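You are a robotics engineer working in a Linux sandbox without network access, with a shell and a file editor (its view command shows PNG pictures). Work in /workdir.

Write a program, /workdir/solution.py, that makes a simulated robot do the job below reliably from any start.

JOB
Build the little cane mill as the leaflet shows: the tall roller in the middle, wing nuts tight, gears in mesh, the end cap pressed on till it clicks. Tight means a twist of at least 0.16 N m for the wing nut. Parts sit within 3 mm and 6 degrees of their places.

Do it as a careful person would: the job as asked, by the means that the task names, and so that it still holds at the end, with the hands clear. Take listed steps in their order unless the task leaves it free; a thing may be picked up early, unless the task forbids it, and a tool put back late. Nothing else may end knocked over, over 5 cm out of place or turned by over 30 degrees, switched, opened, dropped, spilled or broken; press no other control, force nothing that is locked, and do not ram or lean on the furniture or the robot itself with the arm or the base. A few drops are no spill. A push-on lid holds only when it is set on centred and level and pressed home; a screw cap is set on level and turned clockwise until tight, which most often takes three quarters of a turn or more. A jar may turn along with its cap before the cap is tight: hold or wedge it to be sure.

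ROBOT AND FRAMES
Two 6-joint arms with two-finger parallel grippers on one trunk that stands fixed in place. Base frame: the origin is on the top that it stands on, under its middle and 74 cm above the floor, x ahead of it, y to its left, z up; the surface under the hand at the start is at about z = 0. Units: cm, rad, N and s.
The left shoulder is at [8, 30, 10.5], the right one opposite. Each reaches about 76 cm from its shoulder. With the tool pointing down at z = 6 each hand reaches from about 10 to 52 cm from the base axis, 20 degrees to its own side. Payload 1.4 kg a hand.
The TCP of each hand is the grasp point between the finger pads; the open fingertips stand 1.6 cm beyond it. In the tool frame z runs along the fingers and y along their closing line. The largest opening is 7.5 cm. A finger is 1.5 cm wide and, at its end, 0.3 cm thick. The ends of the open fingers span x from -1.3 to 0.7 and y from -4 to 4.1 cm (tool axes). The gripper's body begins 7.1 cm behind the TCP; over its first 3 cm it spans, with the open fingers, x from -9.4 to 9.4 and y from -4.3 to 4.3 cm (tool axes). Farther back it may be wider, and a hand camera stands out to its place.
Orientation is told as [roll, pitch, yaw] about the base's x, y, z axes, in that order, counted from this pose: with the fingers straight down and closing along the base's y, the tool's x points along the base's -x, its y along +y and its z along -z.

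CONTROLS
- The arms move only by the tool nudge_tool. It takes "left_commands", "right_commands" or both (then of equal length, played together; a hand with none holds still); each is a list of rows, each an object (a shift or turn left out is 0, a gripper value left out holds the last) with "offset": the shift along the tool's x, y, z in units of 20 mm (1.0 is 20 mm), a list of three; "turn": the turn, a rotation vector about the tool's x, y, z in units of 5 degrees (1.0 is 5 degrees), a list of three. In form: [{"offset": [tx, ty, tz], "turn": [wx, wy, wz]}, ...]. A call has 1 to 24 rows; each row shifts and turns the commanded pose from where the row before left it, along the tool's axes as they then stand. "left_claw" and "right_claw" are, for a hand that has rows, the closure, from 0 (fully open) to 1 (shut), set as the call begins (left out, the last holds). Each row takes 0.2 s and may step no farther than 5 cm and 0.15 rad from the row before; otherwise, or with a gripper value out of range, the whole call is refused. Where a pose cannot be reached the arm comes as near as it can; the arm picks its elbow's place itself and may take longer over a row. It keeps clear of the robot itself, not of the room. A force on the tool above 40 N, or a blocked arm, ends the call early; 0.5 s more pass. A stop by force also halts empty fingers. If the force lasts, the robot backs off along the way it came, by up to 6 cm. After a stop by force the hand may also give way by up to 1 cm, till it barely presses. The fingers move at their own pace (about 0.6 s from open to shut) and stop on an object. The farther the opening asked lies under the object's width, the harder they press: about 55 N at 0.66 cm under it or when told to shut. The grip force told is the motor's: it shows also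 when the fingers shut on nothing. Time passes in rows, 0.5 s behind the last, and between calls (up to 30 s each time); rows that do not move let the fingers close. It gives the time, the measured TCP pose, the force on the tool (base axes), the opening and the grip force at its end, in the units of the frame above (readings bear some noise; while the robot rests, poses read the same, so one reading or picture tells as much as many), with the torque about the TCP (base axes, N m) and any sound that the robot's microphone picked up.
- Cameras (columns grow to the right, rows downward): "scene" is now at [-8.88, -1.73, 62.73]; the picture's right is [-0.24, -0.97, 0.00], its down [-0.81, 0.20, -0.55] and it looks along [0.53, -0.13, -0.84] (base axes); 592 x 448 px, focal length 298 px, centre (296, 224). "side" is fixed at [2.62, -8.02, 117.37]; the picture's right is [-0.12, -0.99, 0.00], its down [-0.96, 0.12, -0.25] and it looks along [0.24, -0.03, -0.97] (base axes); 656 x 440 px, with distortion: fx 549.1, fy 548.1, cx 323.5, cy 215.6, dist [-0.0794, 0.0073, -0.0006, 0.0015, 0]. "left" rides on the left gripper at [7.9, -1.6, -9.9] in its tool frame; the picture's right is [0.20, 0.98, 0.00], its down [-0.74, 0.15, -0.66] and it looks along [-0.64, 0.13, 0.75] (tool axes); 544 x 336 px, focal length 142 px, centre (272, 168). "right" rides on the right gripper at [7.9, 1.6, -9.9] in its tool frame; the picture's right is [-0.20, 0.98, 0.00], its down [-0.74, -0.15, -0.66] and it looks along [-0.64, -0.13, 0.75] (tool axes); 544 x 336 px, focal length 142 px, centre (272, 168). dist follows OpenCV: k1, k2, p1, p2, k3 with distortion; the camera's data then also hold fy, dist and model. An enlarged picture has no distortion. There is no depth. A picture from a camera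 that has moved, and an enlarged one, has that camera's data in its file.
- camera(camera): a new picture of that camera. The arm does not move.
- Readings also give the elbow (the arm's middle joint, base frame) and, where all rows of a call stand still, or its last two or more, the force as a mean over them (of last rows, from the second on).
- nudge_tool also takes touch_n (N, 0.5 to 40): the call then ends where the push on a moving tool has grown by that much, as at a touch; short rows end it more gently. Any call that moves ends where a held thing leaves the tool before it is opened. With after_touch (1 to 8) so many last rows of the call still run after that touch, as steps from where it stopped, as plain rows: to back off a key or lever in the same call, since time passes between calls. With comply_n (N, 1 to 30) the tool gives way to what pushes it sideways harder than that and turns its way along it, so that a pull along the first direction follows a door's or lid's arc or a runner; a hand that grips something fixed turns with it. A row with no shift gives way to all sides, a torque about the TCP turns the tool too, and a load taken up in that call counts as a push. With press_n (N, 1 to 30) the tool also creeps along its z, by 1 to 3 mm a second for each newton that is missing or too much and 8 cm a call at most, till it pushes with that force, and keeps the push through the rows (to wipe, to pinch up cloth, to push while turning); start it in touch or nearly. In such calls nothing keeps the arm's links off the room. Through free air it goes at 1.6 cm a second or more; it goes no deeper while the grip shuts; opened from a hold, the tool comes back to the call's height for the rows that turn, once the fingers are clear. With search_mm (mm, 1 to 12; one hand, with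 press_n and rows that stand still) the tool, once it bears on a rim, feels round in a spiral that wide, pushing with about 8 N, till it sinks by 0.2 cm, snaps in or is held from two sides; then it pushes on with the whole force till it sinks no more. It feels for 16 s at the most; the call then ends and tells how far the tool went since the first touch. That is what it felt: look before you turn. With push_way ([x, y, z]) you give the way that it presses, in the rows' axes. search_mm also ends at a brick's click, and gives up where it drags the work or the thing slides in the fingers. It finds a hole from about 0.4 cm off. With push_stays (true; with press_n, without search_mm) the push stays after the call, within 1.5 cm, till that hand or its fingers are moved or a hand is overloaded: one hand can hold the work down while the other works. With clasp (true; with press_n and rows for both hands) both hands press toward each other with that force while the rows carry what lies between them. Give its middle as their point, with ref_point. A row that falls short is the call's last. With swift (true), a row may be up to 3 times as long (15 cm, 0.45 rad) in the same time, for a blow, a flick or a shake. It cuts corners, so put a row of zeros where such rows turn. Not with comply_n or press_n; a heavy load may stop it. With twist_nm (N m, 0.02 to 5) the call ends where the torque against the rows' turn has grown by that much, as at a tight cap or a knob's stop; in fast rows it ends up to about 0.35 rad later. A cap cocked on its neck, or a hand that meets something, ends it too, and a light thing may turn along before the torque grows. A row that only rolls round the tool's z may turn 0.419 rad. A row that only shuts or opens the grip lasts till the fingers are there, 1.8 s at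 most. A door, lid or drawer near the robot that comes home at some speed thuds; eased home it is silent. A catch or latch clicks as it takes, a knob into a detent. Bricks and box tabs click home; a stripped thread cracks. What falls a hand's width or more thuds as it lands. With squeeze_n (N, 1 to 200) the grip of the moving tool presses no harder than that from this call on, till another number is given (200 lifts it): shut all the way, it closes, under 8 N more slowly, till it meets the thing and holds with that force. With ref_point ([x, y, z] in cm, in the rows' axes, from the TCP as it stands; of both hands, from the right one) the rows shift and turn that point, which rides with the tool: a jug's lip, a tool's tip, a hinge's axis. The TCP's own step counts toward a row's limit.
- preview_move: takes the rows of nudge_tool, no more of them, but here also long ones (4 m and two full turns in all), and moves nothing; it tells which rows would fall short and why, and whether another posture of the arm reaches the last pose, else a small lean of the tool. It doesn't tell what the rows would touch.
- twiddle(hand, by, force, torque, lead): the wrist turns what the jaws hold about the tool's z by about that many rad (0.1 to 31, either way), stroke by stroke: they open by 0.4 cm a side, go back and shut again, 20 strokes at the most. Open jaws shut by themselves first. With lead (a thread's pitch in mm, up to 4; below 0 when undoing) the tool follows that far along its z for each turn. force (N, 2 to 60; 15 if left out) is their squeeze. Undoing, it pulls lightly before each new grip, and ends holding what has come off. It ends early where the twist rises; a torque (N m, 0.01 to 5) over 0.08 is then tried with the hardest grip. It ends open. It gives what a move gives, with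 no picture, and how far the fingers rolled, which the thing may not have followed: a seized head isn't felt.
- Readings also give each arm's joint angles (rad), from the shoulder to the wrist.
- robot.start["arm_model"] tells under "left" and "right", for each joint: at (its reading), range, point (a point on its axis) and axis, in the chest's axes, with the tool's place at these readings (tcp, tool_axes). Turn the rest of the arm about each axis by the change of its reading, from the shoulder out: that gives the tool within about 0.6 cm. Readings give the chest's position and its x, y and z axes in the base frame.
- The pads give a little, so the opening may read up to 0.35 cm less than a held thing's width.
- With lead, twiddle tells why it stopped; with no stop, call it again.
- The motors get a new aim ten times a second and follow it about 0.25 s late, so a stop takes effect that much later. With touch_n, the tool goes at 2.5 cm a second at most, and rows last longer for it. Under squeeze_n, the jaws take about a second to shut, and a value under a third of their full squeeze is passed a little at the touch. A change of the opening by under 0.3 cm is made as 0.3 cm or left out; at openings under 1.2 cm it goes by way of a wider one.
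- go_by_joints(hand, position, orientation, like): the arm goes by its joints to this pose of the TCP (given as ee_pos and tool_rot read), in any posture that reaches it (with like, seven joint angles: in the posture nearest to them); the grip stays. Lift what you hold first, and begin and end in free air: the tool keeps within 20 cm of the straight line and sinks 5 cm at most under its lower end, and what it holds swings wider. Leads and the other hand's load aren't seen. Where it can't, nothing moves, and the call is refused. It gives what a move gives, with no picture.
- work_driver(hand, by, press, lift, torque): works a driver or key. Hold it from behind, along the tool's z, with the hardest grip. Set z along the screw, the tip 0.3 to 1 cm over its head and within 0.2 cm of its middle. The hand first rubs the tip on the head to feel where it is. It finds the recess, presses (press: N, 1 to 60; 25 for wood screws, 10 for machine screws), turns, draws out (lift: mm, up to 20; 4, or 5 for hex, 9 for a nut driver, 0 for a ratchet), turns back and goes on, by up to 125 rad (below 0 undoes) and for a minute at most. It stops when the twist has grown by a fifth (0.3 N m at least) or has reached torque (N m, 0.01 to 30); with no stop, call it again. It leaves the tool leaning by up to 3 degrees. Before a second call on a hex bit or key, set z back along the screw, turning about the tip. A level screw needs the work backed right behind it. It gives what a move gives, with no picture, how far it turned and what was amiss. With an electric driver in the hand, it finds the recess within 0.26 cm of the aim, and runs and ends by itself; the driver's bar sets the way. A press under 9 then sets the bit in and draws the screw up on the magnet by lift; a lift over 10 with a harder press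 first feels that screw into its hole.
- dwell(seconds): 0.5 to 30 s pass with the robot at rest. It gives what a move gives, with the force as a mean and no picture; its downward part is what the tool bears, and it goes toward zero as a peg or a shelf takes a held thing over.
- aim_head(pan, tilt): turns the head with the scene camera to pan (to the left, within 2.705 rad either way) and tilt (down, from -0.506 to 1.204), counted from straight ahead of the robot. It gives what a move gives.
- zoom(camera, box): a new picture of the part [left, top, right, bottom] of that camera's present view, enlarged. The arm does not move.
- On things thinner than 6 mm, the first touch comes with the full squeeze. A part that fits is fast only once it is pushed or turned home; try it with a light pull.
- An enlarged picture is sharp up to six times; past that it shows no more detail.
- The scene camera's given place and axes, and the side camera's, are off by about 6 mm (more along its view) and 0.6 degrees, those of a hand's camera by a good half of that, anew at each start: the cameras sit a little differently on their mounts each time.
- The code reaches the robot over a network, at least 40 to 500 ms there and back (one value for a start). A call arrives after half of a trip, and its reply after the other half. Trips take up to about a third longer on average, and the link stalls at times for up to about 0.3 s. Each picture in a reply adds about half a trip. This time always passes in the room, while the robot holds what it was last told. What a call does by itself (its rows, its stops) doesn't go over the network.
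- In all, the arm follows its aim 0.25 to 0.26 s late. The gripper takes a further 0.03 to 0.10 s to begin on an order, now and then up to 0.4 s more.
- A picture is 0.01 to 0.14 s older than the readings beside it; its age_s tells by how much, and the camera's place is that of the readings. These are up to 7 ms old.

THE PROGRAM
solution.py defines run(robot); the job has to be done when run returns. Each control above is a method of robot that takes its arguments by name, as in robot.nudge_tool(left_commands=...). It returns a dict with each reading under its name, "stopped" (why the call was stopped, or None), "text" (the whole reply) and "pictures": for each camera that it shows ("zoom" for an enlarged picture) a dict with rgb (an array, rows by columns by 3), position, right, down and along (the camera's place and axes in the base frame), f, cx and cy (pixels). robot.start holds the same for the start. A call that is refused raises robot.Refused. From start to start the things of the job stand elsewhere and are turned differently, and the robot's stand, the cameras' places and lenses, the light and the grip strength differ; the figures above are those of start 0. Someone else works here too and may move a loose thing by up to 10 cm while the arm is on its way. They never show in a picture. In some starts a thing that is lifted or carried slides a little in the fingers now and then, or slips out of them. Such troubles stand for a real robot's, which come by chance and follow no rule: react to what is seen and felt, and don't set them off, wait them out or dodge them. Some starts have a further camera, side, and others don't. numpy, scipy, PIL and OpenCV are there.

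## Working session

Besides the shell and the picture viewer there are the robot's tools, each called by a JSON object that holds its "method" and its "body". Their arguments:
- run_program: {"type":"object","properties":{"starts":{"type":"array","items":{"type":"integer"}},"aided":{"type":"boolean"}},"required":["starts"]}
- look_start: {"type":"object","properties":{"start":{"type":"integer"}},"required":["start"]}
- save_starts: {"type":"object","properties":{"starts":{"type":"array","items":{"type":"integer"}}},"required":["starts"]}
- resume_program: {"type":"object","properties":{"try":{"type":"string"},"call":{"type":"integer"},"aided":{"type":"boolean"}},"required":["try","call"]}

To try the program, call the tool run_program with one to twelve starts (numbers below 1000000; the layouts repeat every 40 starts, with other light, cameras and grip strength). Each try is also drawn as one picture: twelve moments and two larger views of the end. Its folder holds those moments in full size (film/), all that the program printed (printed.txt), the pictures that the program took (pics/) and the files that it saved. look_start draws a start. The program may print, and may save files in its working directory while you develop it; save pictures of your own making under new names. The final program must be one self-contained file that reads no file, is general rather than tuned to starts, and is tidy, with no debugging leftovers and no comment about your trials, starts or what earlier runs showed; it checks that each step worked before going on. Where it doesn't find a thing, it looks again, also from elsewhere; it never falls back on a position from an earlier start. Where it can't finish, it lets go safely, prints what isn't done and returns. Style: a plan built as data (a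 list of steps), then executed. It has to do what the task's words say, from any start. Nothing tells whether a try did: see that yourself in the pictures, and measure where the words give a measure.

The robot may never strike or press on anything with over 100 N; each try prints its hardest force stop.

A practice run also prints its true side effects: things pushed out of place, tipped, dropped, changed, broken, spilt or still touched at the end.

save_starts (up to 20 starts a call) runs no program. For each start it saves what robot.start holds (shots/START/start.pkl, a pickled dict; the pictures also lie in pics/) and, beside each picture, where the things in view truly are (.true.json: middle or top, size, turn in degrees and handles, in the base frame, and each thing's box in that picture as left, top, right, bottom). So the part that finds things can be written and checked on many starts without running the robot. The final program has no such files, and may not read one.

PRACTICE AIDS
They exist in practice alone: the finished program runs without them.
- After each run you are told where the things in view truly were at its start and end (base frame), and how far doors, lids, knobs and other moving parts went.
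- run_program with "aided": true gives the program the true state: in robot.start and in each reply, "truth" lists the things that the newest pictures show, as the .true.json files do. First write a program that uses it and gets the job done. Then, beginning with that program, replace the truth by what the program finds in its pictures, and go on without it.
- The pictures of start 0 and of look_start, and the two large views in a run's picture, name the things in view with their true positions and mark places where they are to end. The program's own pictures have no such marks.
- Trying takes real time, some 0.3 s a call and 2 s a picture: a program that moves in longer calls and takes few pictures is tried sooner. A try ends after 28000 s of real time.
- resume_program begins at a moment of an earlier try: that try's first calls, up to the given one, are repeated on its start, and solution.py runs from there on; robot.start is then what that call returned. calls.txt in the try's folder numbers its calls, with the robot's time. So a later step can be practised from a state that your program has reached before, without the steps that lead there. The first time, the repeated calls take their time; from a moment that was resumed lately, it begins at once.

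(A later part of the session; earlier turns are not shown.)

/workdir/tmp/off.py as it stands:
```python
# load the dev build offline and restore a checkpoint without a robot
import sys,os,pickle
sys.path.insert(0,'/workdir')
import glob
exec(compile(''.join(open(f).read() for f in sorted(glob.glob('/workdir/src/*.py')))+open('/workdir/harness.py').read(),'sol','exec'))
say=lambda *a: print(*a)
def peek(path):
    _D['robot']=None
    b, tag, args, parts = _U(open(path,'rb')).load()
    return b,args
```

```bash
cd /workdir && cat src/h_plan.py src/i_steps.py
```

```text
# ---------------------------------------------------------------- choosing grips and ways

APPROACH = 4.0
REGRASP_COST = 4.0
LEAST_PLAY = 0.6
NUT_OPENING = 5.3


@dataclass(eq=False)
class Spot:
    """A pose in which a part is picked up or let go, good as well after each 1/turns of a turn round its axis.
    Its way from there is told as (height, turn) pairs. Let go there, it comes to lie at `rest`."""
    T: np.ndarray
    turns: int
    way: tuple = ((0.0, 0.0), (3.0, 0.0))
    rest: object = None
    cost: float = 0.0
    socket: bool = False

    def poses(self):
        return self.T @ np.array([spin(2 * math.pi * k / self.turns) for k in range(self.turns)])


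@dataclass
class Grips:
    """Poses of the tool in a part's frame, with the part's width there and a cost for each."""
    poses: np.ndarray
    widths: np.ndarray
    costs: np.ndarray


def station(T, height, turn=0.0):
    return pose(Z * height) @ T @ spin(turn)


def hidden_share(kind, grip, width):
    """How much of a gripped part's edges the fingers hide from the hand's camera."""
    eye = apply(grip, np.mean(list(CAMERA_BOX.values()), 0))
    return covered(kind.shape.edges_from(eye, 4)[0], eye, hand_covers(grip, width)).mean()


@lru_cache(maxsize=None)
def grips_of(kind):
    found = []
    for hold in kind.holds:
        balls = hand_balls("right", hold.width + 0.3), hand_balls("left", hold.width + 0.3)
        balls = np.vstack([np.vstack(balls) - (0, 0, back, 0) for back in (0, 1, 2, 3)])
        for bearing, lean in itertools.product(hold.headings, range(-175, 180, 5) if kind.turns < 24 else range(-170, 181, 10)):
            y = rot(Z * bearing * DEG) @ X
            R = frame((0, 0, 0), rot(y * lean * DEG) @ -Z, y)[:3, :3]
            for depth, cost in ((1.35, 0.9), (1.1, 0.4), (0.7, 0.1), (0.2, 0.0)):
                G = pose(hold.point - R @ (0.3 * depth - 0.45, 0, depth), R)
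                if (kind.solid.distance(apply(G, balls[:, :3])) - balls[:, 3]).min() > 0.08:
                    found.append((G, hold.width, hold.cost + cost + 4.0 * max(hidden_share(kind, G, hold.width) - 0.5, 0)))
    return Grips(*(np.array(column) for column in zip(*found)))


def levelled(kind, T):
    """The same pose of a round part, turned so that its x axis is level."""
    if kind.turns < 24 or math.hypot(T[2, 0], T[2, 1]) < 0.05:
        return T
    return T @ spin(math.atan2(-T[2, 0], T[2, 1]))


def strain(world, arm, stations, openings, without=()):
    """What it costs to take the tool through each column of poses (stations, n, 4, 4); infinite where it can't be."""
    q, room = arm.joints(stations)
    room, costs = room.min(0), np.full(len(openings), np.inf)
    for opening in np.unique(openings[room > 0.07]):
        some = np.flatnonzero((openings == opening) & (room > 0.07))
        some = some[world.clearance(stations[0, some], hand_balls(arm.side, opening), []) > 0.1]
        gaps = np.full(len(some), 1.0)
        for at in q:
            gaps = np.minimum(gaps, world.arm_clearance(arm, at[some], opening, without, reach=1.0))
            some, gaps = some[gaps > 0.1], gaps[gaps > 0.1]
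        costs[some] = 0.15 / gaps + 0.1 / room[some]
    return costs


def rate(world, arm, part, spot, grips):
    """For each grip, what it costs to have it at a spot, and the part's pose there at that cost."""
    places = spot.poses()
    up = (places[:, None] @ grips.poses).reshape(-1, 4, 4)[:, 2]
    widths, costs = np.tile(grips.widths, len(places)), np.full(len(up), np.inf)
    hanging = (widths > 1.2) | (part.kind.colour != "steel") | (spot.T[2, 2] > 0.9)
    alive = (up[:, 2] < 0.2) & (abs(up[:, 1]) < 0.6) & hanging
    stations = [(station(places, *point)[:, None] @ grips.poses).reshape(-1, 4, 4)[alive] for point in spot.way]
    stations = np.array(stations + [stations[0] @ pose(-Z * APPROACH)])
    costs[alive] = strain(world, arm, stations, np.round(widths[alive] + LEAST_PLAY, 1), [part])
    looking_away = np.maximum(up @ arm.mount[:, 2] + 0.45, 0)
    costs = costs + 1.5 * up[:, 1] ** 2 + 0.5 * (1 + up[:, 2]) + spot.socket * (2.5 * (1 + up[:, 2]) + 5.0 * looking_away)
    costs = costs.reshape(len(places), -1)
    return costs.min(0) + spot.cost, places[costs.argmin(0)]


def fingertip_at(point, lean):
    """The tool's pose with its fingertips on a point, closing along y and leaning that far toward x."""
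    R = frame((0, 0, 0), rot(Y * -lean) @ -Z, Y)[:3, :3]
    return pose(point - R @ FINGERTIP, R)


def widest_sweep(world, seat, nut):
    """The arm and the grip that can turn a nut on its stud the farthest, and from which bearing to which."""
    bearings, options = np.arange(0, 360, 4) * DEG, []
    for arm, lean in itertools.product(world.arms.values(), np.arange(5, 41, 5) * DEG):
        grip = fingertip_at(0.55 * Z, lean)
        stations = np.array([[station(seat, height, bearing) @ grip for bearing in bearings] for height in (0, 1.6)])
        costs = sum(strain(world, arm, stations, np.full(len(bearings), opening), [nut]) for opening in (1.8, NUT_OPENING))
        runs, _ = ndimage.label(np.tile(costs < np.inf, 2))
        if runs.any():
            run = np.flatnonzero(runs == 1 + np.bincount(runs[runs > 0] - 1).argmax()) * 4 * DEG
            spare = max(np.ptp(run) - 184 * DEG, 0) / 2
            options.append((min(np.ptp(run), 184 * DEG) + 0.2 * spare - 0.5 * lean, arm, grip, run[-1] - spare, run[0] + spare))
    if not options:
        raise Trouble("no hand can turn the wing nut")
    return max(options, key=lambda option: option[0])[1:]


def free_places(world, part):
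    """Places on the board or the table with room to lay a part down and take it again."""
    xy, solids = area_grid(2.0).reshape(-1, 2), world.solids([part]) + world.stand
    x0, x1, y0, y1 = BOARD
    beyond = np.maximum(np.maximum(x0 - xy[:, 0], xy[:, 0] - x1), np.maximum(y0 - xy[:, 1], xy[:, 1] - y1))
    room = np.min([World.distance_to(np.column_stack([xy, ground(xy) + z]), solids, 10.0) for z in (0.5, 3.0)], 0)
    usable = (room > 3.2) & (abs(beyond) > 3.5) & (xy[:, 0] > -19) & (xy[:, 0] < 28) & (abs(xy[:, 1]) < 46)
    reaches = [np.linalg.norm(xy - apply(arm.stand, ARM_BASE[arm.side])[:2], axis=1) for arm in world.arms.values()]
    places = []
    for reach in reaches + [np.maximum(*reaches)]:
        merit = np.minimum(room, 5.0 + part.kind.shape.radius / 2) - 0.2 * abs(reach - 30) - 1.0 * (beyond > 0)
        merit[~usable] = -np.inf
        for _ in range(3):
            if merit.max() > -np.inf:
                places.append(xy[merit.argmax()])
                merit[np.linalg.norm(xy - places[-1], axis=1) < 8] = -np.inf
    return np.unique(places, axis=0)


def way_stations(world, part):
    """Spots where a part can be let go to be taken anew."""
    kind, spots, solids = part.kind, [], world.solids([part]) + world.stand
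    for xy in free_places(world, part):
        rests = {}
        for bearing, (let_go, rest) in itertools.product(range(0, 360, 30), kind.lays):
            on_end = let_go % 180 == 0
            if on_end and bearing >= (360 // kind.turns if kind.turns < 6 else 1):
                continue
            T = resting(kind, rot(Z * bearing * DEG) @ rot(X * let_go * DEG), xy)
            skin = apply(T, kind.skin)
            low = skin[:, 2] < skin[:, 2].min() + 0.5
            if np.ptp(ground(skin[low])) > 0 or skin[:, 2].min() > ground(xy) + 0.05 or World.distance_to(skin, solids).min() < 0.9:
                continue
            spot = Spot(T, kind.turns if on_end else 2, cost=0.04 * abs(let_go - rest) + 0.5 * (rest % 180 > 0))
            key = (rest, bearing if rest % 180 or on_end else 0)
            spot.rest = rests.setdefault(key, spot) if let_go == rest else rests.get(key)
            if spot.rest:
                spots.append(spot)
    if kind.colour == "steel":
        for xy in HOLDERS:
            if World.distance_to(np.array([(*xy, 5.0)]), world.solids([part], False), 9.0)[0] > 2.8:
                spots.append(Spot(pose((*xy, 0.1)), 24, socket=True, cost=0.5))
                spots[-1].rest = spots[-1]
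    return spots


class Route:
    """How to get a part to one of some goals: in one grip if that is easy, else by way of other spots."""

    def __init__(self, world, part, goals):
        self.world, self.part, self.grips = world, part, grips_of(part.kind)
        part.T = levelled(part.kind, part.T)
        start = Spot(part.T, part.kind.turns)
        self.spots, self.onward = list(goals), np.zeros(len(goals))
        take, poses = self._rate(start)
        for side, tool in part.misses:
            turn = np.trace((poses @ np.tile(self.grips.poses, (2, 1, 1)))[:, :3, :3] @ tool[:3, :3].T, axis1=1, axis2=2)
            take = take + 3.0 * (turn > 2.85) * np.repeat([arm == side for arm in world.arms], len(self.grips.costs))
        take = take + np.tile(self.grips.costs, 2)
        put = np.array([self._rate(goal)[0] for goal in goals])
        if take.min() < np.inf and (take + put).min() > REGRASP_COST + 2.0:
            put = self._add_stations(put)
        total = take + (put + self.onward[:, None]).min(0)
        best = int(total.argmin())
        self.cost, self.arm = total[best], list(world.arms.values())[best // len(self.grips.costs)]
        self.grip, self.width = self.grips.poses[best % len(self.grips.costs)], self.grips.widths[best % len(self.grips.costs)]
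        self.start = poses[best]

    def _rate(self, spot):
        rated = [rate(self.world, arm, self.part, spot, self.grips) for arm in self.world.arms.values()]
        return [np.concatenate(column) for column in zip(*rated)]

    def _add_stations(self, put):
        goals, stations = len(self.spots), way_stations(self.world, self.part)
        self.spots += stations
        put = np.vstack([put] + [self._rate(spot)[0] for spot in stations])
        take = put[[self.spots.index(spot.rest) for spot in stations]] + np.tile(self.grips.costs, 2) + REGRASP_COST
        self.onward = np.r_[self.onward, np.full(len(stations), np.inf)]
        for _ in range(4):
            self.onward[goals:] = (take + (put + self.onward[:, None]).min(0)).min(1)
        return put

    def next_spot(self, grip):
        return best_spot(self.world, self.arm, self.part, grip, self.width, self.spots, self.onward)


def best_spot(world, arm, part, grip, width, spots, onward):
    """Where to let a part go, as it is gripped: the spot and the part's pose there, or None."""
    grips, best = Grips(grip[None], np.array([width]), np.zeros(1)), (np.inf, None)
    for index in np.argsort(onward):
        if onward[index] < best[0]:
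            cost, poses = rate(world, arm, part, spots[index], grips)
            best = min(best, (cost[0] + onward[index], (spots[index], poses[0])), key=lambda option: option[0])
    return best[1]


# ---------------------------------------------------------------- the plan


@dataclass(eq=False)
class Step:
    """What to do with a part: its seat on the foot, the heights over the seat at which it may catch
    on its way down, its heading there (degrees) and the most force (N) that it is pushed with."""
    name: str
    skill: str
    kind: Kind
    seat: tuple
    ledges: tuple = ()
    heading: float = 0.0
    push: float = 12.0


PLAN = [
    Step("put in the middle bush", "slip_on", BUSH, (0, 0, 1.1), (1.4,)),
    Step("put in the right bush", "slip_on", BUSH, (0, -5, 1.1), (1.4,)),
    Step("put in the left bush", "slip_on", BUSH, (0, 5, 1.1), (1.4,)),
    Step("put in the tall roller", "slip_on", KING_ROLLER, (0, 0, 1.4), (2.0,)),
    Step("put in the right roller", "slip_on", SIDE_ROLLER, (0, -5, 1.4), (2.0,)),
    Step("put in the left roller", "slip_on", SIDE_ROLLER, (0, 5, 1.4), (2.0,)),
    Step("put on the right spacer", "slip_on", SPACER, (0, -10.8, 2.55), (10.35,)),
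    Step("put on the left spacer", "slip_on", SPACER, (0, 10.8, 2.55), (10.35,)),
    Step("put on the bridge", "lay_bridge", BRIDGE, (0, 0, 10.05), (6.45, 5.55, 3.15, 2.85)),
    Step("start the right wing nut", "screw_on", NUT, (0, -10.8, 11.1), (1.8, 0.8)),
    Step("tighten the right wing nut", "tighten", NUT, (0, -10.8, 11.1)),
    Step("start the left wing nut", "screw_on", NUT, (0, 10.8, 11.1), (1.8, 0.8)),
    Step("tighten the left wing nut", "tighten", NUT, (0, 10.8, 11.1)),
    Step("put on the middle gear", "key_on", GEAR, (0, 0, 11.1), (5.4, 4.5)),
    Step("mesh the right gear", "key_on", GEAR, (0, -5, 11.1), (2.1, 1.2), 15),
    Step("mesh the left gear", "key_on", GEAR, (0, 5, 11.1), (2.1, 1.2), 15),
    Step("put on the crank", "key_on", CRANK, (0, 0, 13.5), (3.0, 2.1), 30, 6.0),
    Step("press on the end cap", "press_on", CAP, (0, 0, 15.6), (0.9,), push=33.0),
]
HOVER = 1.0
THREAD_PITCH, TIGHT = 0.125, 0.34
```

```bash
cd /workdir && cat src/j_hands.py
```

```text
# ---------------------------------------------------------------- picking up and putting down

CLEAR = 0.33
LOOKOUTS = np.array([(x, y, 0.0) for x in (-14, 14) for y in (-36, -14, 14, 36)])
PARKED = {"left": [(1.9, -0.1, 1.75, 0.95, 0, 0), (1.0, -0.5, 1.2, 1.2, 0, 0)],
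          "right": [(-2.35, 0.2, 1.55, 0.9, 0, 0), (-1.2, -0.5, 1.2, 1.2, 0, 0)]}


class Hands:
    """What the arms can do with any part."""

    def __init__(self, robot):
        self.link, self.world = Link(robot), World()
        self.world.arms = {side: Arm(self.link, side) for side in ("left", "right")}
        self.eyes = Eyes(self.link, self.world)

    # ---- getting about

    def clear_the_view(self):
        """Raise both hands from where they start and swing them aside."""
        for arm in self.world.arms.values():
            T = arm.tool
            outward = unit((T[:3, 3] - ARM_BASE[arm.side]) * (1, 1, 0))
            arm.glide(shifted(turned(T, cross(outward, Z) * 25 * DEG, T[:3, 3]), Z * 10), step=3.0)
            arm.follow([arm.q, np.array(PARKED[arm.side][0])], OPEN)

    def park(self, arm, which=0):
        goal = np.array(PARKED[arm.side][which])
        if abs(arm.q - goal).max() > 0.1:
            arm.follow(self.world.find_path(arm, goal, arm.opening))
            arm.bias = np.eye(4)

    def travel(self, arm, T, opening=None):
        for other in self.world.arms.values():
            if other is not arm and not other.held:
                self.park(other)
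        if gap(arm.tool, T)[0] > 8:
            arm.bias = np.eye(4)
        q, room = arm.joints(T)
        if room < 0:
            raise Trouble(f"the {arm.side} arm doesn't reach there")
        path = self.world.find_path(arm, q, opening or arm.opening)
        arm.follow(path, opening, 0.7 if arm.held else 1.0)
        arm.settle(T, 0.25, 1)

    # ---- looking

    def scenery(self, without=()):
        return [(FOOT_SHAPE, self.world.mill)] + [(p.detail or p.kind.shape, p.T) for p in self.world.seated() if p not in without]

    def viewpoints(self, arm, point):
        """Postures in which the hand's camera has a point before it, and the room round the arm in each."""
        q = np.random.default_rng(2).uniform([-2.2, -0.6, 0.6, -0.3, -0.8, -1.7], [2.2, 1.3, 2.4, 1.4, 0.8, 1.7], (45000, 6))
        tools = arm.tool_at(q)
        seen = np.linalg.inv(tools @ arm.mount)[:, :3] @ np.r_[point, 1]
        far = np.linalg.norm(seen, axis=1)
        good = (far > 20) & (far < 36) & (abs(seen[:, 0]) < 0.7 * seen[:, 2]) & (tools[:, 2, 2] < -0.45)
        q = q[good & (seen[:, 1] < -0.05 * seen[:, 2]) & (seen[:, 1] > -0.75 * seen[:, 2])][:600]
        return q, self.world.arm_clearance(arm, q, OPEN, reach=9.0) if len(q) else np.zeros(0)

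    def look_down_on(self, point):
        """Take a hand to where its camera has a steep, clear view of a point. Returns that arm, or None."""
        options = []
        for arm in self.world.arms.values():
            q, gaps = self.viewpoints(arm, point)
            q = q[(gaps > 4) & (arm.tool_at(q)[:, 2, 3] > 17)]
            for posture, eye in zip(q, arm.camera_at(q)[:, :3, 3]):
                options.append((unit(eye - point)[2] - 0.01 * np.linalg.norm(eye - point), arm, posture))
        if not options:
            return None
        _, arm, posture = max(options, key=lambda option: option[0])
        self.travel(arm, arm.tool_at(posture))
        return arm

    def look_past_arms(self, parkings):
        for which in parkings:
            if self.world.missing():
                for arm in self.world.arms.values():
                    self.park(arm, which)
                self.eyes.survey(self.eyes.tiles(), self.eyes.shoot_fixed)

    def look_closely(self, kinds):
        """Look for the missing parts of these kinds with the hands' cameras: where they may be, then all round."""
        eyes, world = self.eyes, self.world

        def close_up(point, height):
            return [eyes.shoot(arm.side, point, height)] + eyes.shoot_fixed(point, height)

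        for lead in world.open_leads(kinds)[:5]:
            arm = self.look_down_on(lead.middle) if world.missing([lead.kind]) else None
            if arm:
                eyes.name_part(next(group for group in SEARCHES if lead.kind in group), close_up, lead.middle)
        for point in [part.middle * (1, 1, 0) for part in world.lost[-1:]] + list(LOOKOUTS):
            arm = self.look_down_on(point) if world.missing(kinds) else None
            if arm:
                eyes.survey([eyes.shoot(arm.side, point, 38.0)], close_up)
        for lead in world.open_leads(kinds):
            if world.missing([lead.kind]):
                world.parts.append(lead)
        world.leads = []

    def locate_camera(self, arm, view, q, spread):
        wrist, covers = arm.chain(q)[0][4], self.world.solids(fixtures=False)
        camera = Unknown(arm.camera_at(q), spread, 3.3 * spread, about=wrist)
        fit = Fit([Sighting(view, shape, [T], [camera], covers) for shape, T in ((FOOT_SHAPE, self.world.mill), (BOARD_SHAPE, np.eye(4)))],
                  [camera]).hunt((1.0, 0.5, 0.2, 0.05, 0.0, 0.0), round(3 + 6 * spread))
        say("cal", arm.side, np.round(fit.support, 2), fit.counts, camera.T[:3, 3] - camera.guess[:3, 3], "%.2f" % (gap(camera.T, camera.guess)[1] / DEG))  # DEV
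        show("cal", fit)  # DEV
        return Sight(view, q, camera.T, wrist, fit.doubt(camera), fit.score * (fit.counts[0] > 150))

    def reconcile(self, arm, sights):
        """Fit each view anew, starting from what the others tell. Returns the sights that agree."""
        for i, sight in enumerate(sights):
            arm.learn([other for other in sights if other is not sight and other.score > CLEAR])
            sights[i] = max(sight, self.locate_camera(arm, sight.view, sight.q, 0.5), key=lambda one: one.score)
        clear = [sight for sight in sights if sight.score > CLEAR]
        say("misfits", arm.learn(clear))  # DEV
        return [sight for sight, misfit in zip(clear, arm.learn(clear)) if misfit < 2.5]

    def calibrate(self, arm):
        """Look at the mill from several postures, to learn where the hand truly is."""
        q, gaps = self.viewpoints(arm, 3.0 * Z)
        sights, good = [], []
        while len(good) < 6 and len(sights) < 12:
            spread = [1.3, 0.9, 0.7, 0.6, 0.5, 0.5][len(good)]
            choice = q[gaps >= min(3.0 + 4.0 * spread, np.sort(gaps)[-12])]
            novelty = [np.linalg.norm((choice - sight.q) * [2, 1.5, 1.5, 1.5, 1.5, 0.7], axis=1) for sight in sights]
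            merit = np.min(novelty, 0) if sights else -np.linalg.norm(choice - np.median(choice, 0), axis=1)
            self.travel(arm, arm.tool_at(choice[merit.argmax()]))
            sights.append(self.locate_camera(arm, self.eyes.shoot(arm.side, 3.0 * Z, 30.0), arm.q, spread))
            good = [sight for sight in sights if sight.score > CLEAR]
            if len(good) >= 6:
                good = self.reconcile(arm, sights)
            if good:
                arm.learn(good)
        say("errors", arm.errors / ERROR_SIZES)  # DEV
        if len(good) < 4:
            raise Trouble(f"the {arm.side} hand's camera doesn't make out the mill")

    def sight_loose(self, arm, part):
        """Look at a part from over it, and put right both its pose and the hand's. Returns whether it lies as was thought."""
        kind, world = part.kind, self.world
        covers, size = world.covers([part]), 2 * min(kind.shape.radius, 6.5) + 3
        near, far = self.eyes.shoot(arm.side, part.middle, size), self.eyes.shoot_fixed(part.middle, 2 * kind.shape.radius + 4)
        place = Unknown(part.T, 0.15, min(3.0, 10 / kind.shape.radius), about=part.middle)
        tool, cameras = Unknown(arm.tool, 0.3, 0.4), [Unknown(view.C, 0.05, 0.001) for view in far]
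        close = Sighting(near, kind.shape, [place], [tool, arm.mount], covers)
        distant = [Sighting(view, kind.shape, [place], [camera], covers) for view, camera in zip(far, cameras)]
        Fit(distant, [place]).run((1.0, 0.2, 0.0))
        Fit([close], [tool]).hunt((1.3, 0.6, 0.2, 0.0), 4, 0.5)
        fit = Fit([close] + distant, [place, tool] + cameras).run((0.3, 0.1, 0.0, 0.0))
        say("sight", kind.name, np.round(fit.support, 2), fit.counts, "part", place.T[:3, 3] - part.T[:3, 3], "tool", tool.T[:3, 3] - arm.tool[:3, 3])  # DEV
        show("sight", fit)  # DEV
        if fit.score > CLEAR and gap(tool.T, arm.tool)[0] < 1.0:
            part.T = place.T
            arm.seen_at(tool.T)
            return True
        world.lose(part)
        if not self.eyes.name_part([kind], lambda *span: [self.eyes.shoot(arm.side, *span)] + self.eyes.shoot_fixed(*span), part.middle):
            raise Trouble(f"the {kind.name} is no longer where it was")
        world.parts[-1].misses = part.misses + ((arm.side, arm.tool),)
        return False

    def fit_scene(self, arm, views, part, place, at_mill, loose=(), doubt=1.0):
        """Fit a part's place (in the hand if it is held), at the mill also the hand's pose and those of the parts
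        that sit loosely there. Returns how well the hand's camera sees the part, and how well it or else the fixed
        cameras see where the hand is."""
        tool, covers = Unknown(arm.tool, 0.25 * doubt, 0.4 * doubt), self.world.covers([part])
        links, solid = ([tool, place], arm.tool @ place.T) if part is arm.held else ([place], place.T)
        fixed = {view: Unknown(view.C, 0.1 if at_mill else 0.04, 0.001) for view in views if view.camera != arm.side}
        eyes = {view: [fixed[view]] if view in fixed else [tool, arm.mount] for view in views}
        wobbly = [Unknown(p.seat, 0.03, [0.7, 0.7, 2.0]) for p in loose]
        scenery = [(shape, T, T) for shape, T in self.scenery([part, *loose])]
        scenery += [(p.detail or p.kind.shape, p.T, unknown) for p, unknown in zip(loose, wobbly)]
        around = [Sighting(view, shape, [link], eyes[view], [c for c in covers if c[1] is not T] + [(part.kind.solid, solid)], 300)
                  for view in views for shape, T, link in scenery if at_mill]
        around = [s for s in around if len(s.trace()[1]) > 15]
        itself = [Sighting(view, part.kind.shape, links, eyes[view], covers) for view in views]
        for group, unknown in ((around, tool), (itself, place)):
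            if any(s.view not in fixed for s in group):
                Fit([s for s in group if s.view not in fixed], [unknown]).hunt((1.0, 0.4, 0.1, 0.0), 4, 0.4)
        blind = at_mill and sum(len(s.trace()[1]) for s in around if s.view not in fixed) < 120
        fit = Fit(itself + around, [tool, place, *fixed.values(), *wobbly]).run((0.5, 0.15, 0.0, 0.0)[1 - blind:])
        seen = [fit.score_of([s for s in group if s.view not in fixed]) for group in (itself, around)]
        if blind:
            seen[1] = min(fit.score_of([s for s in group if s.view in fixed]) for group in (itself, around))
        say("held" if part is arm.held else "seen", part.kind.name, np.round(seen, 2), np.round(fit.support[:len(itself)], 2), fit.counts[:len(itself)], "place", (place.T @ pose(part.kind.middle) - place.guess @ pose(part.kind.middle))[:3, 3], rotvec(inv(place.guess) @ place.T) / DEG, "tool", tool.T[:3, 3] - arm.tool[:3, 3], "%.1f" % (gap(tool.T, arm.tool)[1] / DEG))  # DEV
        show("held", fit)  # DEV
        if seen[1] > CLEAR:
            arm.seen_at(tool.T)
            for p, unknown in zip(loose, wobbly):
                p.T = unknown.T
        return seen

    def sight_held(self, arm, at_mill=False, loose=(), doubt=1.0):
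        """Look at the held part, to put right how it lies in the hand."""
        self.check_grip(arm)
        part, kind = arm.held, arm.held.kind
        T, size = arm.tool @ arm.in_hand, min(kind.shape.radius, 6.0)
        end, middle = T[:3, 3], apply(T, kind.middle)
        spans = [(end, 6.0), ((end + middle) / 2, 12 + 2 * size)] if at_mill else [(middle, 2 * size + 3)]
        views = [self.eyes.shoot(arm.side, *span) for span in spans] + self.eyes.shoot_fixed(middle, 2 * kind.shape.radius + 8)
        for wider in (doubt, 2.0, 4.0):
            grip = Unknown(arm.in_hand, 0.15 * wider, 3.0 * wider, about=(0, 0, 0.5))
            seen = self.fit_scene(arm, views, part, grip, at_mill, loose, min(wider, 2.5))
            if min(seen[:1 + at_mill]) > CLEAR:
                arm.in_hand = grip.T
                part.T = arm.tool @ arm.in_hand
                return
        raise Trouble(f"the {kind.name} in the hand can't be made out")

    def sight_seated(self, arm, part, turn=2.0):
        """Look at a part in the mill. Returns its pose as seen, or None."""
        size = part.kind.shape.radius
        views = [self.eyes.shoot(arm.side, part.middle, 2 * min(size, 6.0) + 8)] + self.eyes.shoot_fixed(part.middle, 2 * size + 8)
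        for wider in (1.0, 3.0):
            place = Unknown(part.T, 0.12 * wider, [1.5 * wider, 1.5 * wider, turn * wider], about=part.middle)
            if self.fit_scene(arm, views, part, place, True, doubt=min(wider, 2.0))[0] > CLEAR:
                return place.T
        return None

    # ---- taking and letting go

    def widest(self, arm, T, width, part):
        """How far the fingers can open round a part, with the tool at T."""
        q = arm.joints(np.array([T, T @ pose(-Z * APPROACH / 2)]))[0]
        openings = [min(OPEN, round(width + play, 1)) for play in (1.8, 1.4, 1.0, LEAST_PLAY)]
        gaps = [self.world.arm_clearance(arm, q, opening, [part], reach=0.5).min() for opening in openings]
        return next(opening for opening, room in zip(openings, gaps) if room > min(0.3, gaps[-1] - 0.03))

    def pick_up(self, route):
        """Grip and lift a part. Returns False where the grip has to be chosen anew."""
        arm, part = route.arm, route.part
        part.T = route.start
        opening = self.widest(arm, part.T @ route.grip, route.width, part)
        self.travel(arm, part.T @ route.grip @ pose(-Z * APPROACH), opening)
        if not self.sight_loose(arm, part):
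            return False
        T = part.T @ route.grip
        arm.glide(T @ pose(-Z * 2.5))
        arm.settle(T @ pose(-Z * 2.5), 0.1, 2)
        reply = arm.glide(T, step=0.6, touch_n=12)
        arm.settle(T, 0.08, 2)
        say("at grip", reply["stopped"], (inv(T) @ arm.tool)[:3, 3], "open %.2f/%.2f" % (arm.opening, opening), reply[arm.side + "_ft_force"])  # DEV
        reply = arm.set_opening(0.0)
        say("gripped %.2f of %.2f" % (arm.opening, route.width), reply[arm.side + "_gripper_force"], reply[arm.side + "_ft_force"])  # DEV
        on_corners = part.kind is GEAR and arm.opening > HUB_FLATS + 0.17
        if on_corners or not -0.45 < arm.opening - route.width < 0.25:
            arm.set_opening(opening)
            arm.glide(T @ pose(-Z * APPROACH))
            if on_corners:
                part.T = part.T @ spin(30 * DEG)
                return False
            part.misses += ((arm.side, T),)
            raise Trouble(f"the grip on the {part.kind.name} missed")
        arm.held, arm.in_hand, arm.held_width, part.home = part, inv(route.grip), arm.opening, part.T
        T, arm.sent = arm.tool, arm.read()
        reply = arm.reach(T, shifted(T, Z * 1.0), shifted(T, Z * 3.2), step=0.7)
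        say("lifted", reply[arm.side + "_ft_force"], "%.2f" % arm.opening, arm.tool[:3, 3] - T[:3, 3], (arm.q - arm.joints(shifted(T, Z * 3.2))[0]) / DEG)  # DEV
        arm.settle(shifted(T, Z * 3.2), 0.3, 2)
        self.check_grip(arm)
        return True

    def check_grip(self, arm):
        if arm.opening < arm.held_width - 0.25:
            part, arm.held = arm.held, None
            self.world.lose(part)
            raise Trouble(f"the {part.kind.name} slipped out of the fingers")

    def let_go(self, arm):
        part, T = arm.held, arm.tool
        part.T, arm.held = T @ arm.in_hand, None
        arm.reach(T, step=0.6)
        arm.set_opening(self.widest(arm, T, arm.held_width + 0.15, part))
        say("opened", (inv(T) @ arm.tool)[:3, 3], rotvec(inv(T) @ arm.tool) / DEG)  # DEV
        arm.glide(T @ pose(-Z * APPROACH), step=1.0)

    def move_part(self, arm, T):
        A = arm.tool @ arm.in_hand
        shares = np.linspace(0, 1, 2 + int(gap(A, T)[1] / 0.1))[1:]
        arm.glide(*[blend(A, T, s) @ inv(arm.in_hand) for s in shares], step=0.6)
        arm.settle(T @ inv(arm.in_hand), 0.08, 2)
        arm.held.T = arm.tool @ arm.in_hand

    def line_up(self, arm, seat, entry, aside=0.0, loose=(), aim=None):
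        """Bring the held part straight over a seat, till its end is about to enter. Returns the seat as it was seen."""
        kind = arm.held.kind
        for look in range(6):
            self.sight_held(arm, True, loose, 1.0 if look == 0 else 0.5)
            T, seat = arm.held.T, aim() if aim else seat
            if kind.turns == 24:
                seat = seat @ spin(rotvec(inv(seat) @ T)[2])
            off, allowed = inv(shifted(seat, aside)) @ T, 0.11 + 0.02 * look
            say("  off", off[:3, 3] - Z * entry, rotvec(off) / DEG)  # DEV
            tilt, turn = angle_between(off[:3, 2], Z), abs(rotvec(off)[2])
            true = tilt < min(1.5 * DEG, allowed / kind.shape.half[:2].max()) and turn < (allowed / 12 if kind is BRIDGE else 3 * DEG)
            if math.hypot(*off[:2, 3]) < allowed and true and off[2, 3] < entry + 0.55:
                break
            self.move_part(arm, shifted(seat, aside + Z * (entry + 0.3)))
        return seat

    def height_over(self, arm, seat):
        arm.held.T = arm.tool @ arm.in_hand
        return arm.held.T[2, 3] - seat[2, 3]

    def lower(self, arm, seat, ledges=(), most=12.0, twist=0.0, firm=3.0):
        """Let the held part down till it bears on something with the most force allowed, or lightly on its seat.
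        Returns how far short of the seat it stays."""
        height, force, arm.sent = self.height_over(arm, seat), 0.0, arm.aim(arm.q)
        for _ in range(40):
            stride = 0.15 if force else min([1.2] + [max(height - ledge + 0.35, 0.5) for ledge in ledges if height > ledge - 0.2])
            goal = shifted(seat, Z * max(height - stride, -0.1))
            turns = np.array([1, -1, 0]) * twist * min(4 * force / most, 3) if force and twist and height > 0.3 else (0,)
            reply = arm.reach(*[goal @ spin(turn) @ inv(arm.in_hand) for turn in turns], force=force, step=0.4)
            asked, before, height = height - goal[2, 3] + seat[2, 3], height, self.height_over(arm, seat)
            say("   down %.0f" % force, arm.held.T[:3, 3] - seat[:3, 3], rotvec(arm.held.T @ inv(seat)) / DEG, reply[arm.side + "_ft_force"], extra(reply))  # DEV
            self.check_grip(arm)
            if height < -0.2 or height < 0.25 and force >= firm or force >= most and before - height < 0.1:
                break
            if height < 0.15 or before - height < max(0.55 * asked, 0.1):
                force += 3.0
            elif before - height > 0.3:
                force = 0.0
        return height

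    def put_in(self, arm, seat, ledges, loose=(), aim=None, **how):
        """Line the held part up and lower it into its seat; where it catches, lift it and try a little aside."""
        for attempt in range(6):
            aside = 0.17 * (attempt > 1) * rot(Z * attempt * 2.4) @ X
            seen = self.line_up(arm, seat, ledges[0], aside, loose, aim)
            checkpoint(self, "lined", arm.side, seen, ledges)  # DEV
            if self.lower(arm, shifted(seen, aside), ledges, **how) < 0.3:
                return seen
            arm.reach(shifted(arm.tool, Z * (ledges[0] + 0.8 - self.height_over(arm, seat))), step=0.5)
        raise Trouble(f"the {arm.held.kind.name} doesn't go in")

    def set_down(self, arm, spot, T):
        """Let the held part go at a spot on its way."""
        part = arm.held
        if spot.socket:
            self.put_in(arm, T, (2.0,))
        else:
            self.lower(arm, T, most=3.0)
        self.let_go(arm)
        part.T = spot.rest.T

    def rise(self, arm):
        """Draw the hand and what it holds straight up, out of whatever it is in."""
        for _ in range(8):
            load = self.world.load_of(arm)
            goal = shifted(arm.tool, Z * 1.6)
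            if self.world.arm_clearance(arm, arm.q[None], arm.opening, load=load)[0] > 0.4 or arm.joints(goal)[1] < 0:
                return
            arm.glide(goal, step=0.6)
```

```bash
cd /workdir && cat src/k_build.py; cat harness.py; cat tmp/pl3.py; cat lg.sh
```

```text
# ---------------------------------------------------------------- building the mill

ATTEMPTS = 5


def arc(start, end, step):
    """Angles from start to end, closer together at both ends."""
    count = math.ceil(abs(end - start) / step) + 1
    speed = np.minimum(np.minimum(np.arange(count) + 1, np.arange(count, 0, -1)) / 2, 1)
    return start + (end - start) * np.cumsum(speed) / speed.sum()


class Builder(Hands):
    """The skills that the plan's steps name."""

    def seat_of(self, step):
        return self.world.mill @ pose(step.seat, rot(Z * step.heading * DEG))

    def fetch(self, step, goals):
        """Get a part for the step into a hand, gripped so that it can go to one of the goals, and bring it over that."""
        for _ in range(7):
            parts = self.world.loose(step.kind)
            in_the_way = [p for p in parts if np.linalg.norm(p.T[:2, 3] - goals[0].T[:2, 3]) < 2.0]
            route = min((Route(self.world, part, goals) for part in in_the_way or parts), key=lambda r: r.cost, default=None)
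            if route is None or route.cost == np.inf:
                raise Trouble(f"no {step.kind.name} is {'within reach' if parts else 'in sight'}")
            arm = route.arm
            say("route", step.name, arm.side, "%.1f" % route.cost, route.part.middle, "tilt %.0f" % (route.part.tilt / DEG), "w %.1f" % route.width, "lean %.0f" % (angle_between((route.start @ route.grip)[:3, 2], -Z) / DEG), route.grip[:3, 3])  # DEV
            if not self.pick_up(route):
                continue
            if in_the_way:
                self.rise(arm)
            self.sight_held(arm)
            spot, T = route.next_spot(inv(arm.in_hand)) or route.next_spot(route.grip)
            self.travel(arm, station(T, *spot.way[-1]) @ inv(arm.in_hand))
            self.check_grip(arm)
            if spot in goals:
                checkpoint(self, "over", step, arm.side, spot, T)  # DEV
                return arm, spot, T
            self.set_down(arm, spot, T)
        raise Trouble(f"the {step.kind.name} can't be gripped the right way")

    def leave(self, arm, seat):
        """Let the held part go in its seat, and see that it sits there."""
        part = arm.held
        self.let_go(arm)
        part.T = seat
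        seen = self.sight_seated(arm, part)
        say("TRUE", truths(part.kind.name.split()[-1]))  # DEV
        if seen is not None and (gap(seen, seat)[0] > 0.45 or angle_between(seen[:3, 2], Z) > 7 * DEG):
            part.T = seen
            raise Trouble(f"the {part.kind.name} doesn't sit right")
        part.T = part.seat = seat if seen is None else seat @ spin(rotvec(inv(seat) @ seen)[2])

    def set_on(self, step, most):
        """Fetch a round part and lower it into its seat. Returns the arm, which still holds it, and the seat."""
        top = step.ledges[0] + HOVER
        arm, _, seat = self.fetch(step, [Spot(self.seat_of(step), 24, ((0, 0), (top / 2, 0), (top, 0)), socket=True)])
        return arm, self.put_in(arm, seat, step.ledges, most=most)

    def slip_on(self, step):
        self.leave(*self.set_on(step, step.push))

    def press_on(self, step):
        """Set the cap on and press ever harder till it clicks."""
        clicks = self.link.clicks
        arm, seat = self.set_on(step, 6.0)
        for force in np.arange(6.0, step.push + 1, 3.0):
            if self.link.clicks == clicks:
                reply = arm.reach(shifted(seat, -0.2 * Z) @ inv(arm.in_hand), force=force, step=0.3)
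                say("   press %.0f" % force, self.height_over(arm, seat), reply[arm.side + "_ft_force"], extra(reply))  # DEV
        if self.link.clicks == clicks:
            raise Trouble("the end cap doesn't click")
        self.leave(arm, seat)

    def over_shaft(self, seat, roller, height):
        """The seat, moved to where the roller's shaft is seen at that height."""
        along = height - roller.seat[2, 3]
        return lambda: shifted(seat, (apply(roller.T, Z * along) - seat[:3, 3]) * (1, 1, 0))

    def lay_bridge(self, step):
        """Thread the bridge on the tall shaft, then on the other shafts and the studs."""
        pause, top = 3.7, step.ledges[0] + HOVER
        arm, spot, seat = self.fetch(step, [
            Spot(self.seat_of(step), 2, ((0, 0), (pause, 0), (pause, turn * DEG), (top, turn * DEG)), socket=True, cost=abs(turn) / 30)
            for turn in range(-60, 61, 15)])
        rollers, halfway = self.world.seated(KING_ROLLER, SIDE_ROLLER), station(seat, *spot.way[-2])
        on_king = self.over_shaft(halfway, self.world.seated_at(seat, KING_ROLLER), 15.5)
        self.put_in(arm, halfway, np.subtract(step.ledges[:2], pause), rollers, on_king, firm=0.0)
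        self.leave(arm, self.put_in(arm, seat, step.ledges[2:], rollers, twist=0.5 * DEG))

    def screw_on(self, step):
        """Set a wing nut on its stud's thread and give it a first turn."""
        entry, half = step.ledges[0] - step.ledges[1], 30 * DEG
        way = ((0, -half), (0, half), (entry + HOVER, half))
        arm, _, thread = self.fetch(step, [Spot(station(self.seat_of(step), step.ledges[1]), 24, way, socket=True)])
        self.put_in(arm, thread @ spin(half), (entry,))
        arm.reach(*[thread @ spin(turn) @ inv(arm.in_hand) for turn in arc(half, -half, 0.1)], force=3.0)
        self.leave(arm, thread @ spin(-half))

    def tighten(self, step):
        """Turn a wing nut down stroke by stroke, gripping two flats of its body or the tips of its wings."""
        seat = self.seat_of(step)
        nut = self.world.seated_at(seat, NUT)
        arm, grip, first, last = widest_sweep(self.world, seat, nut)
        height, wings = nut.T[2, 3] - seat[2, 3], heading((inv(seat) @ nut.T)[:3, 0])

        def at(bearing):
            return station(seat, max(height, 0.0), bearing) @ grip

        def bearing_now():
            middle = (first + last) / 2
            return middle + wrap(heading((inv(seat) @ arm.tool @ inv(grip))[:3, 0]) - middle)

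        def next_grip():
            return max((first - (first - wings - offset * DEG) % math.pi, offset * DEG) for offset in (22.5, 90, -22.5))

        self.travel(arm, shifted(at(next_grip()[0]), 1.2 * Z), NUT_OPENING)
        seen = self.sight_seated(arm, nut, 6.0)
        if seen is not None:
            wings = heading((inv(seat) @ seen)[:3, 0])
        for stroke in range(36):
            start, offset = next_grip()
            arm.sweep([at(bearing) for bearing in arc(bearing_now(), start, 0.3)], NUT_OPENING, swift=True)
            arm.settle(at(start), 0.2, 1)
            reply = arm.sweep([at(bearing) for bearing in arc(start, last, 0.3 if height > 0.1 else 0.16)], 0.0, swift=True, twist_nm=0.25)
            if arm.opening < 1.2:
                raise Trouble("the fingers missed the wing nut")
            while (reply["stopped"] or reply[arm.side + "_torque"][2] > 0.22) and bearing_now() > last:
                say("  stop", extra(reply), reply[arm.side + "_torque"], "%.0f" % (bearing_now() / DEG))  # DEV
                reply = arm.glide(at(bearing_now() - 6 * DEG))
                if reply[arm.side + "_torque"][2] > TIGHT:
                    break
            height -= (start - bearing_now()) * THREAD_PITCH / (2 * math.pi)
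            wings = bearing_now() - offset
            nut.T = nut.seat = station(seat, max(height, 0.0), wings)
            say("stroke %.0f..%.0f w %.2f h %.2f" % (start / DEG, bearing_now() / DEG, arm.opening, height), reply[arm.side + "_torque"], extra(reply))  # DEV
            if reply[arm.side + "_torque"][2] > TIGHT:
                arm.glide(arm.tool)
                arm.set_opening(NUT_OPENING)
                arm.glide(shifted(arm.tool, Z * 1.6))
                nut.T = nut.seat = station(seat, 0.0, wings)
                seen = self.sight_seated(arm, nut, 6.0)
                say("TRUE", truths("nut"))  # DEV
                if seen is None or seen[2, 3] < seat[2, 3] + 0.3:
                    return
                raise Trouble("the wing nut is stuck short of the bridge")
        raise Trouble("the wing nut doesn't get tight")

    def key_on(self, step):
        """Slide a gear or the crank on the flats of its shaft, and turn it to its heading before any teeth meet."""
        seat, top = self.seat_of(step), step.ledges[0] + HOVER
        roller = self.world.seated_at(seat, KING_ROLLER, SIDE_ROLLER)
        for arm in self.world.arms.values():
            self.park(arm)
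        roller.detail = SHAFT_SHAPES[roller.kind.name]
        flats = self.eyes.find_turn(roller, roller.detail, 60) + (30 * DEG if step.kind is CRANK else 0)
        turn, pause = wrap(flats - step.heading * DEG, 60 * DEG), 0.0
        if roller.kind is SIDE_ROLLER:
            neighbour = self.eyes.find_turn(self.world.seated_at(self.world.mill, GEAR), GEAR.shape, 30)
            meshing, pause = wrap(turn + neighbour, 30 * DEG), step.ledges[1]
            seat, turn = seat @ spin(turn - meshing), meshing
        way = ((0, 0), (pause, -HEX_PLAY), (pause, HEX_PLAY), (pause, turn), (top, turn - 0.2), (top, turn + 0.2), (top, turn))
        sixths = range(-2, 4) if step.kind is CRANK else [0]
        goals = [Spot(seat @ spin(k * 60 * DEG), step.kind.turns, way, socket=True, cost=12.0 * (k != 0)) for k in sixths]
        arm, _, seat = self.fetch(step, goals)
        ledges = [ledge - pause for ledge in step.ledges if ledge > pause]
        aim = self.over_shaft(station(seat, pause, turn), roller, seat[2, 3] + step.ledges[0])
        entered = self.put_in(arm, aim(), ledges, [roller], aim, most=step.push, twist=9 * DEG, firm=0.0)
        seat = pose([*entered[:2, 3], seat[2, 3]], seat[:3, :3])
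        beyond = -math.copysign(HEX_PLAY, turn)
        arm.reach(*[station(seat, pause + 0.1, angle) @ inv(arm.in_hand) for angle in (*arc(turn, beyond, 0.1), beyond / 2, 0.0)])
        if self.lower(arm, seat, step.ledges, step.push, twist=5 * DEG) > 0.3:
            raise Trouble(f"the {step.kind.name} doesn't go down")
        roller.T = roller.seat = roller.seat @ spin(-turn)
        roller.detail = None
        self.leave(arm, seat)

    # ---- keeping track

    def get_ready(self):
        self.clear_the_view()
        self.eyes.find_mill()
        tiles = self.eyes.tiles()
        self.eyes.find_bystanders(tiles)
        self.eyes.survey(tiles, self.eyes.shoot_fixed)
        self.look_past_arms([1])
        checkpoint(self, "surveyed")  # DEV
        for arm in self.world.arms.values():
            self.calibrate(arm)
        self.look_closely(KINDS)
        self.eyes.sort_rollers()

    def free_hands(self):
        """Put down what the hands hold, and take them out of the way."""
        for arm in self.world.arms.values():
            if not arm.held and arm.opening < NUT_OPENING - 0.5 and self.world.arm_clearance(arm, arm.q[None], NUT_OPENING)[0] > 0:
                arm.set_opening(NUT_OPENING)
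            self.rise(arm)
            if arm.held:
                self.put_aside(arm)
        for arm in self.world.arms.values():
            self.park(arm)

    def put_aside(self, arm):
        """Lay the held part down in a free place, or else back where it was taken from."""
        home = Spot(arm.held.home, 1, cost=1.0)
        spots, home.rest = way_stations(self.world, arm.held) + [home], home
        spot, T = best_spot(self.world, arm, arm.held, inv(arm.in_hand), arm.held_width, spots, np.zeros(len(spots))) or (home, home.T)
        self.travel(arm, station(T, *spot.way[-1]) @ inv(arm.in_hand))
        self.set_down(arm, spot, T)

    def take_stock(self, step):
        self.eyes.check_mill(1.0)
        self.eyes.check_parts()
        self.look_past_arms([0, 1])
        self.look_closely([step.kind])
        self.eyes.sort_rollers()

    def carry_out(self, step):
        """Do a step; where it goes wrong, clear up, look again and try anew."""
        for attempt in range(ATTEMPTS):
            checkpoint(self, "step", step)  # DEV
            try:
                if attempt:
                    self.free_hands()
                    self.take_stock(step)
                self.eyes.check_mill()
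                return getattr(self, step.skill)(step)
            except Exception as mishap:
                say("TROUBLE", mishap, "" if isinstance(mishap, Trouble) else traceback.format_exc())  # DEV
                if attempt == ATTEMPTS - 1:
                    raise

    def withdraw(self):
        """End with empty hands, clear of the work."""
        try:
            self.free_hands()
        except Exception:
            for arm in self.world.arms.values():
                arm.set_opening(OPEN)


def run(robot):
    builder, to_do = Builder(robot), list(PLAN)
    try:
        builder.get_ready()
        while to_do:
            builder.carry_out(to_do[0])
            to_do.pop(0)
        print("The mill is built.")
    except Exception as mishap:
        say("GAVE UP", traceback.format_exc())  # DEV
        print(f"Stopped: {mishap}. Not done: {'; '.join(step.name for step in to_do)}.")
    builder.withdraw()

# ======== dev harness
import os, pickle, sys, time, traceback, io
np.set_printoptions(precision=2, suppress=True, linewidth=200)
_D = dict(n=0, t0=time.time(), img=0, robot=None)
def say(*a):
    with open('log.txt', 'a') as f: print('%4d %4.0f' % (_D['n'], time.time() - _D['t0']), *a, file=f)
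def show(tag, fit):
    os.makedirs('dbg', exist_ok=True); views = []
    for s in fit.sightings:
        if s.view not in views: views.append(s.view)
    ims = []
    for v in views:
        im = v.rgb[..., ::-1].copy()
        for s in fit.sightings:
            if s.view is v:
                for p in s.trace()[1]: cv2.circle(im, tuple((p * 16).astype(int)), 9, (0, 255, 0), -1, cv2.LINE_AA, 4)
        ims.append(cv2.copyMakeBorder(im, 0, 448 - im.shape[0], 0, 0, 0))
    cv2.imwrite('dbg/%04d_%s.jpg' % (_D['n'], tag), np.hstack(ims), [1, 90])
_NAMED = lambda: {**{'K' + k.name: k for k in KINDS}, **{'S' + s.name: s for s in PLAN}, **{n: v for n, v in globals().items() if n.endswith('_SHAPE') or isinstance(v, type) and v.__module__ == Shape.__module__}}
class _P(pickle.Pickler):
    def persistent_id(s, o):
        if isinstance(o, _Robot): return 'robot'
        return s.names.get(id(o))
class _U(pickle.Unpickler):
    def persistent_load(s, n): return _D['robot'] if n == 'robot' else _NAMED()[n]
def checkpoint(b, tag, *args):
    os.makedirs('ck', exist_ok=True)
    with open('ck/%04d.pkl' % _D['n'], 'wb') as f:
        p = _P(f); p.names = {id(v): n for n, v in _NAMED().items()}; p.dump((b, tag, args, None))
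    say('CK', tag, *[a.name for a in args if isinstance(a, Step)])
def restore(path):
    b, tag, args, parts = _U(open(path, 'rb')).load()
    b.link.clicks = getattr(b.link, 'clicks', 0); b.link.last = _D['robot'].start; _D['n'] = int(os.path.basename(path)[:4])
    return b, args
def extra(r): return ' / '.join(l for l in r['text'].splitlines() if not l.startswith(('time_s', 'left_', 'right_', 'chest', 'head', 'left joints', 'right joints')))[:500]
def truths(*names):
    if not _D['robot'].start.get('truth'): return ''
    r = _D['robot'].camera(camera='scene')
    return [(t['centre'], t['yaw'], t['tilt']) for t in r.get('truth', []) if any(n in t['name'] for n in names)]
def snap(b, tag, camera, point, height):
    os.makedirs('dbg', exist_ok=True); cv2.imwrite('dbg/%04d_%s.jpg' % (_D['n'], tag), b.eyes.shoot(camera, np.array(point, float), height).rgb[..., ::-1])
class _Robot:
    def __init__(s, r): s.r, s.start, s.Refused = r, r.start, r.Refused
    def __getattr__(s, name):
        f = getattr(s.r, name)
        def call(**k):
            r = f(**k); _D['n'] += 1; _D['last'] = r
            if r.get('truth'): _D['truth'] = r['truth']
            if name not in ('zoom', 'camera'):
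                with open('moves.txt', 'a') as o: print(_D['n'], name, {a: (len(v) if 'commands' in a else v) for a, v in k.items()}, '|', extra(r), file=o)
            return r
        return call
_run = run
def run(robot):
    _D['robot'] = robot = _Robot(robot); _D['t0'] = time.time()
    try: experiment(robot)
    except Exception: say(traceback.format_exc())
    say('END')
def experiment(robot): _run(robot)
def go_on(b, step):
    for s in PLAN[PLAN.index(step):]: b.carry_out(s)
    b.free_hands()
# plan all steps offline on stored worlds: files as arguments
exec(open('tmp/off.py').read())
say=checkpoint=lambda *a:None
class Done(Exception): pass
def lean(T): return '%.0f%s'%(angle_between(T[:3,2],-Z)/DEG,'b' if T[2,0]<0 else 't')
def mock(b,out):
    w=b.world
    def pick_up(route):
        arm,p=route.arm,route.part; p.T=route.start; arm.held,arm.in_hand,arm.held_width=p,inv(route.grip),route.width; p.home=p.T
        out.append('%s:%s%.1f t%.0f w%.1f %s'%(p.kind.name,arm.side[0],route.cost,p.tilt/DEG,route.width,lean(route.start@route.grip))); b.worst=max(b.worst,route.cost); return True
    def set_down(arm,spot,T): arm.held.T=spot.rest.T; arm.held=None; out.append('>%s%s%s'%(lean(T@inv(arm.in_hand)),'H' if spot.socket else '',spot.rest.T[:2,3].round(0)))
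    def put_in(arm,seat,*a,**k):
        out.append('>'+lean(seat@inv(arm.in_hand))); arm.held.T=arm.held.seat=b.seat_of(b.step); arm.held=None; raise Done
    b.pick_up,b.set_down,b.put_in=pick_up,set_down,put_in
    for n in ('travel','sight_held','check_grip','rise','park'): setattr(b,n,lambda *a,**k:None)
    b.eyes.find_turn=lambda part,shape,period: 0.0 if part.kind is GEAR else 0.4
def plan(f):
    b,_=peek(f); w=b.world; out=[]; mock(b,out); t=time.time(); lines=[]
    for step in PLAN:
        b.step=step; b.worst=0; del out[:]
        if step.skill=='tighten': continue
        if not w.loose(step.kind): w.parts.append(Part(step.kind,b.seat_of(step),b.seat_of(step))); continue
        try: getattr(b,step.skill)(step)
        except Done: pass
        except Trouble as e:
            p=w.loose(step.kind)[0]; out.append('FAIL %s %s'%(e,[(q.middle.round(1),round(q.tilt/DEG)) for q in w.loose(step.kind)])); p.T=p.seat=b.seat_of(step); b.worst=99
            for a in w.arms.values(): a.held=None
        if b.worst>4.5 or len(out)>2: lines.append('   '+step.name+': '+' '.join(out))
    print(f,inv(w.stand[0][1])[:2,3].round(0),'%.0fs'%(time.time()-t),*lines,sep='\n' if 0 else ' \n'[:1]) if not lines else print(f,inv(w.stand[0][1])[:2,3].round(0),'%.0fs\n'%(time.time()-t)+'\n'.join(lines),flush=True)
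if __name__=='__main__':
    for f in sys.argv[1:]: plan(f)
#!/bin/bash
# lg.sh run [from] [all]
d=$(ls -d /workdir/runs/$1* | tail -1)
if [ -n "$3" ]; then f='^ *File\|^    [ a-z~^]'; else f='^ *File\|^    [ a-z~^]\| held \| sight \| cal \|settled\|lifted\| CK over\| CK lined'; fi
awk -v n=${2:-0} '$1+0>=n || $1+0==0' $d/log.txt | grep -v "$f" | cut -c1-${W:-260}
```

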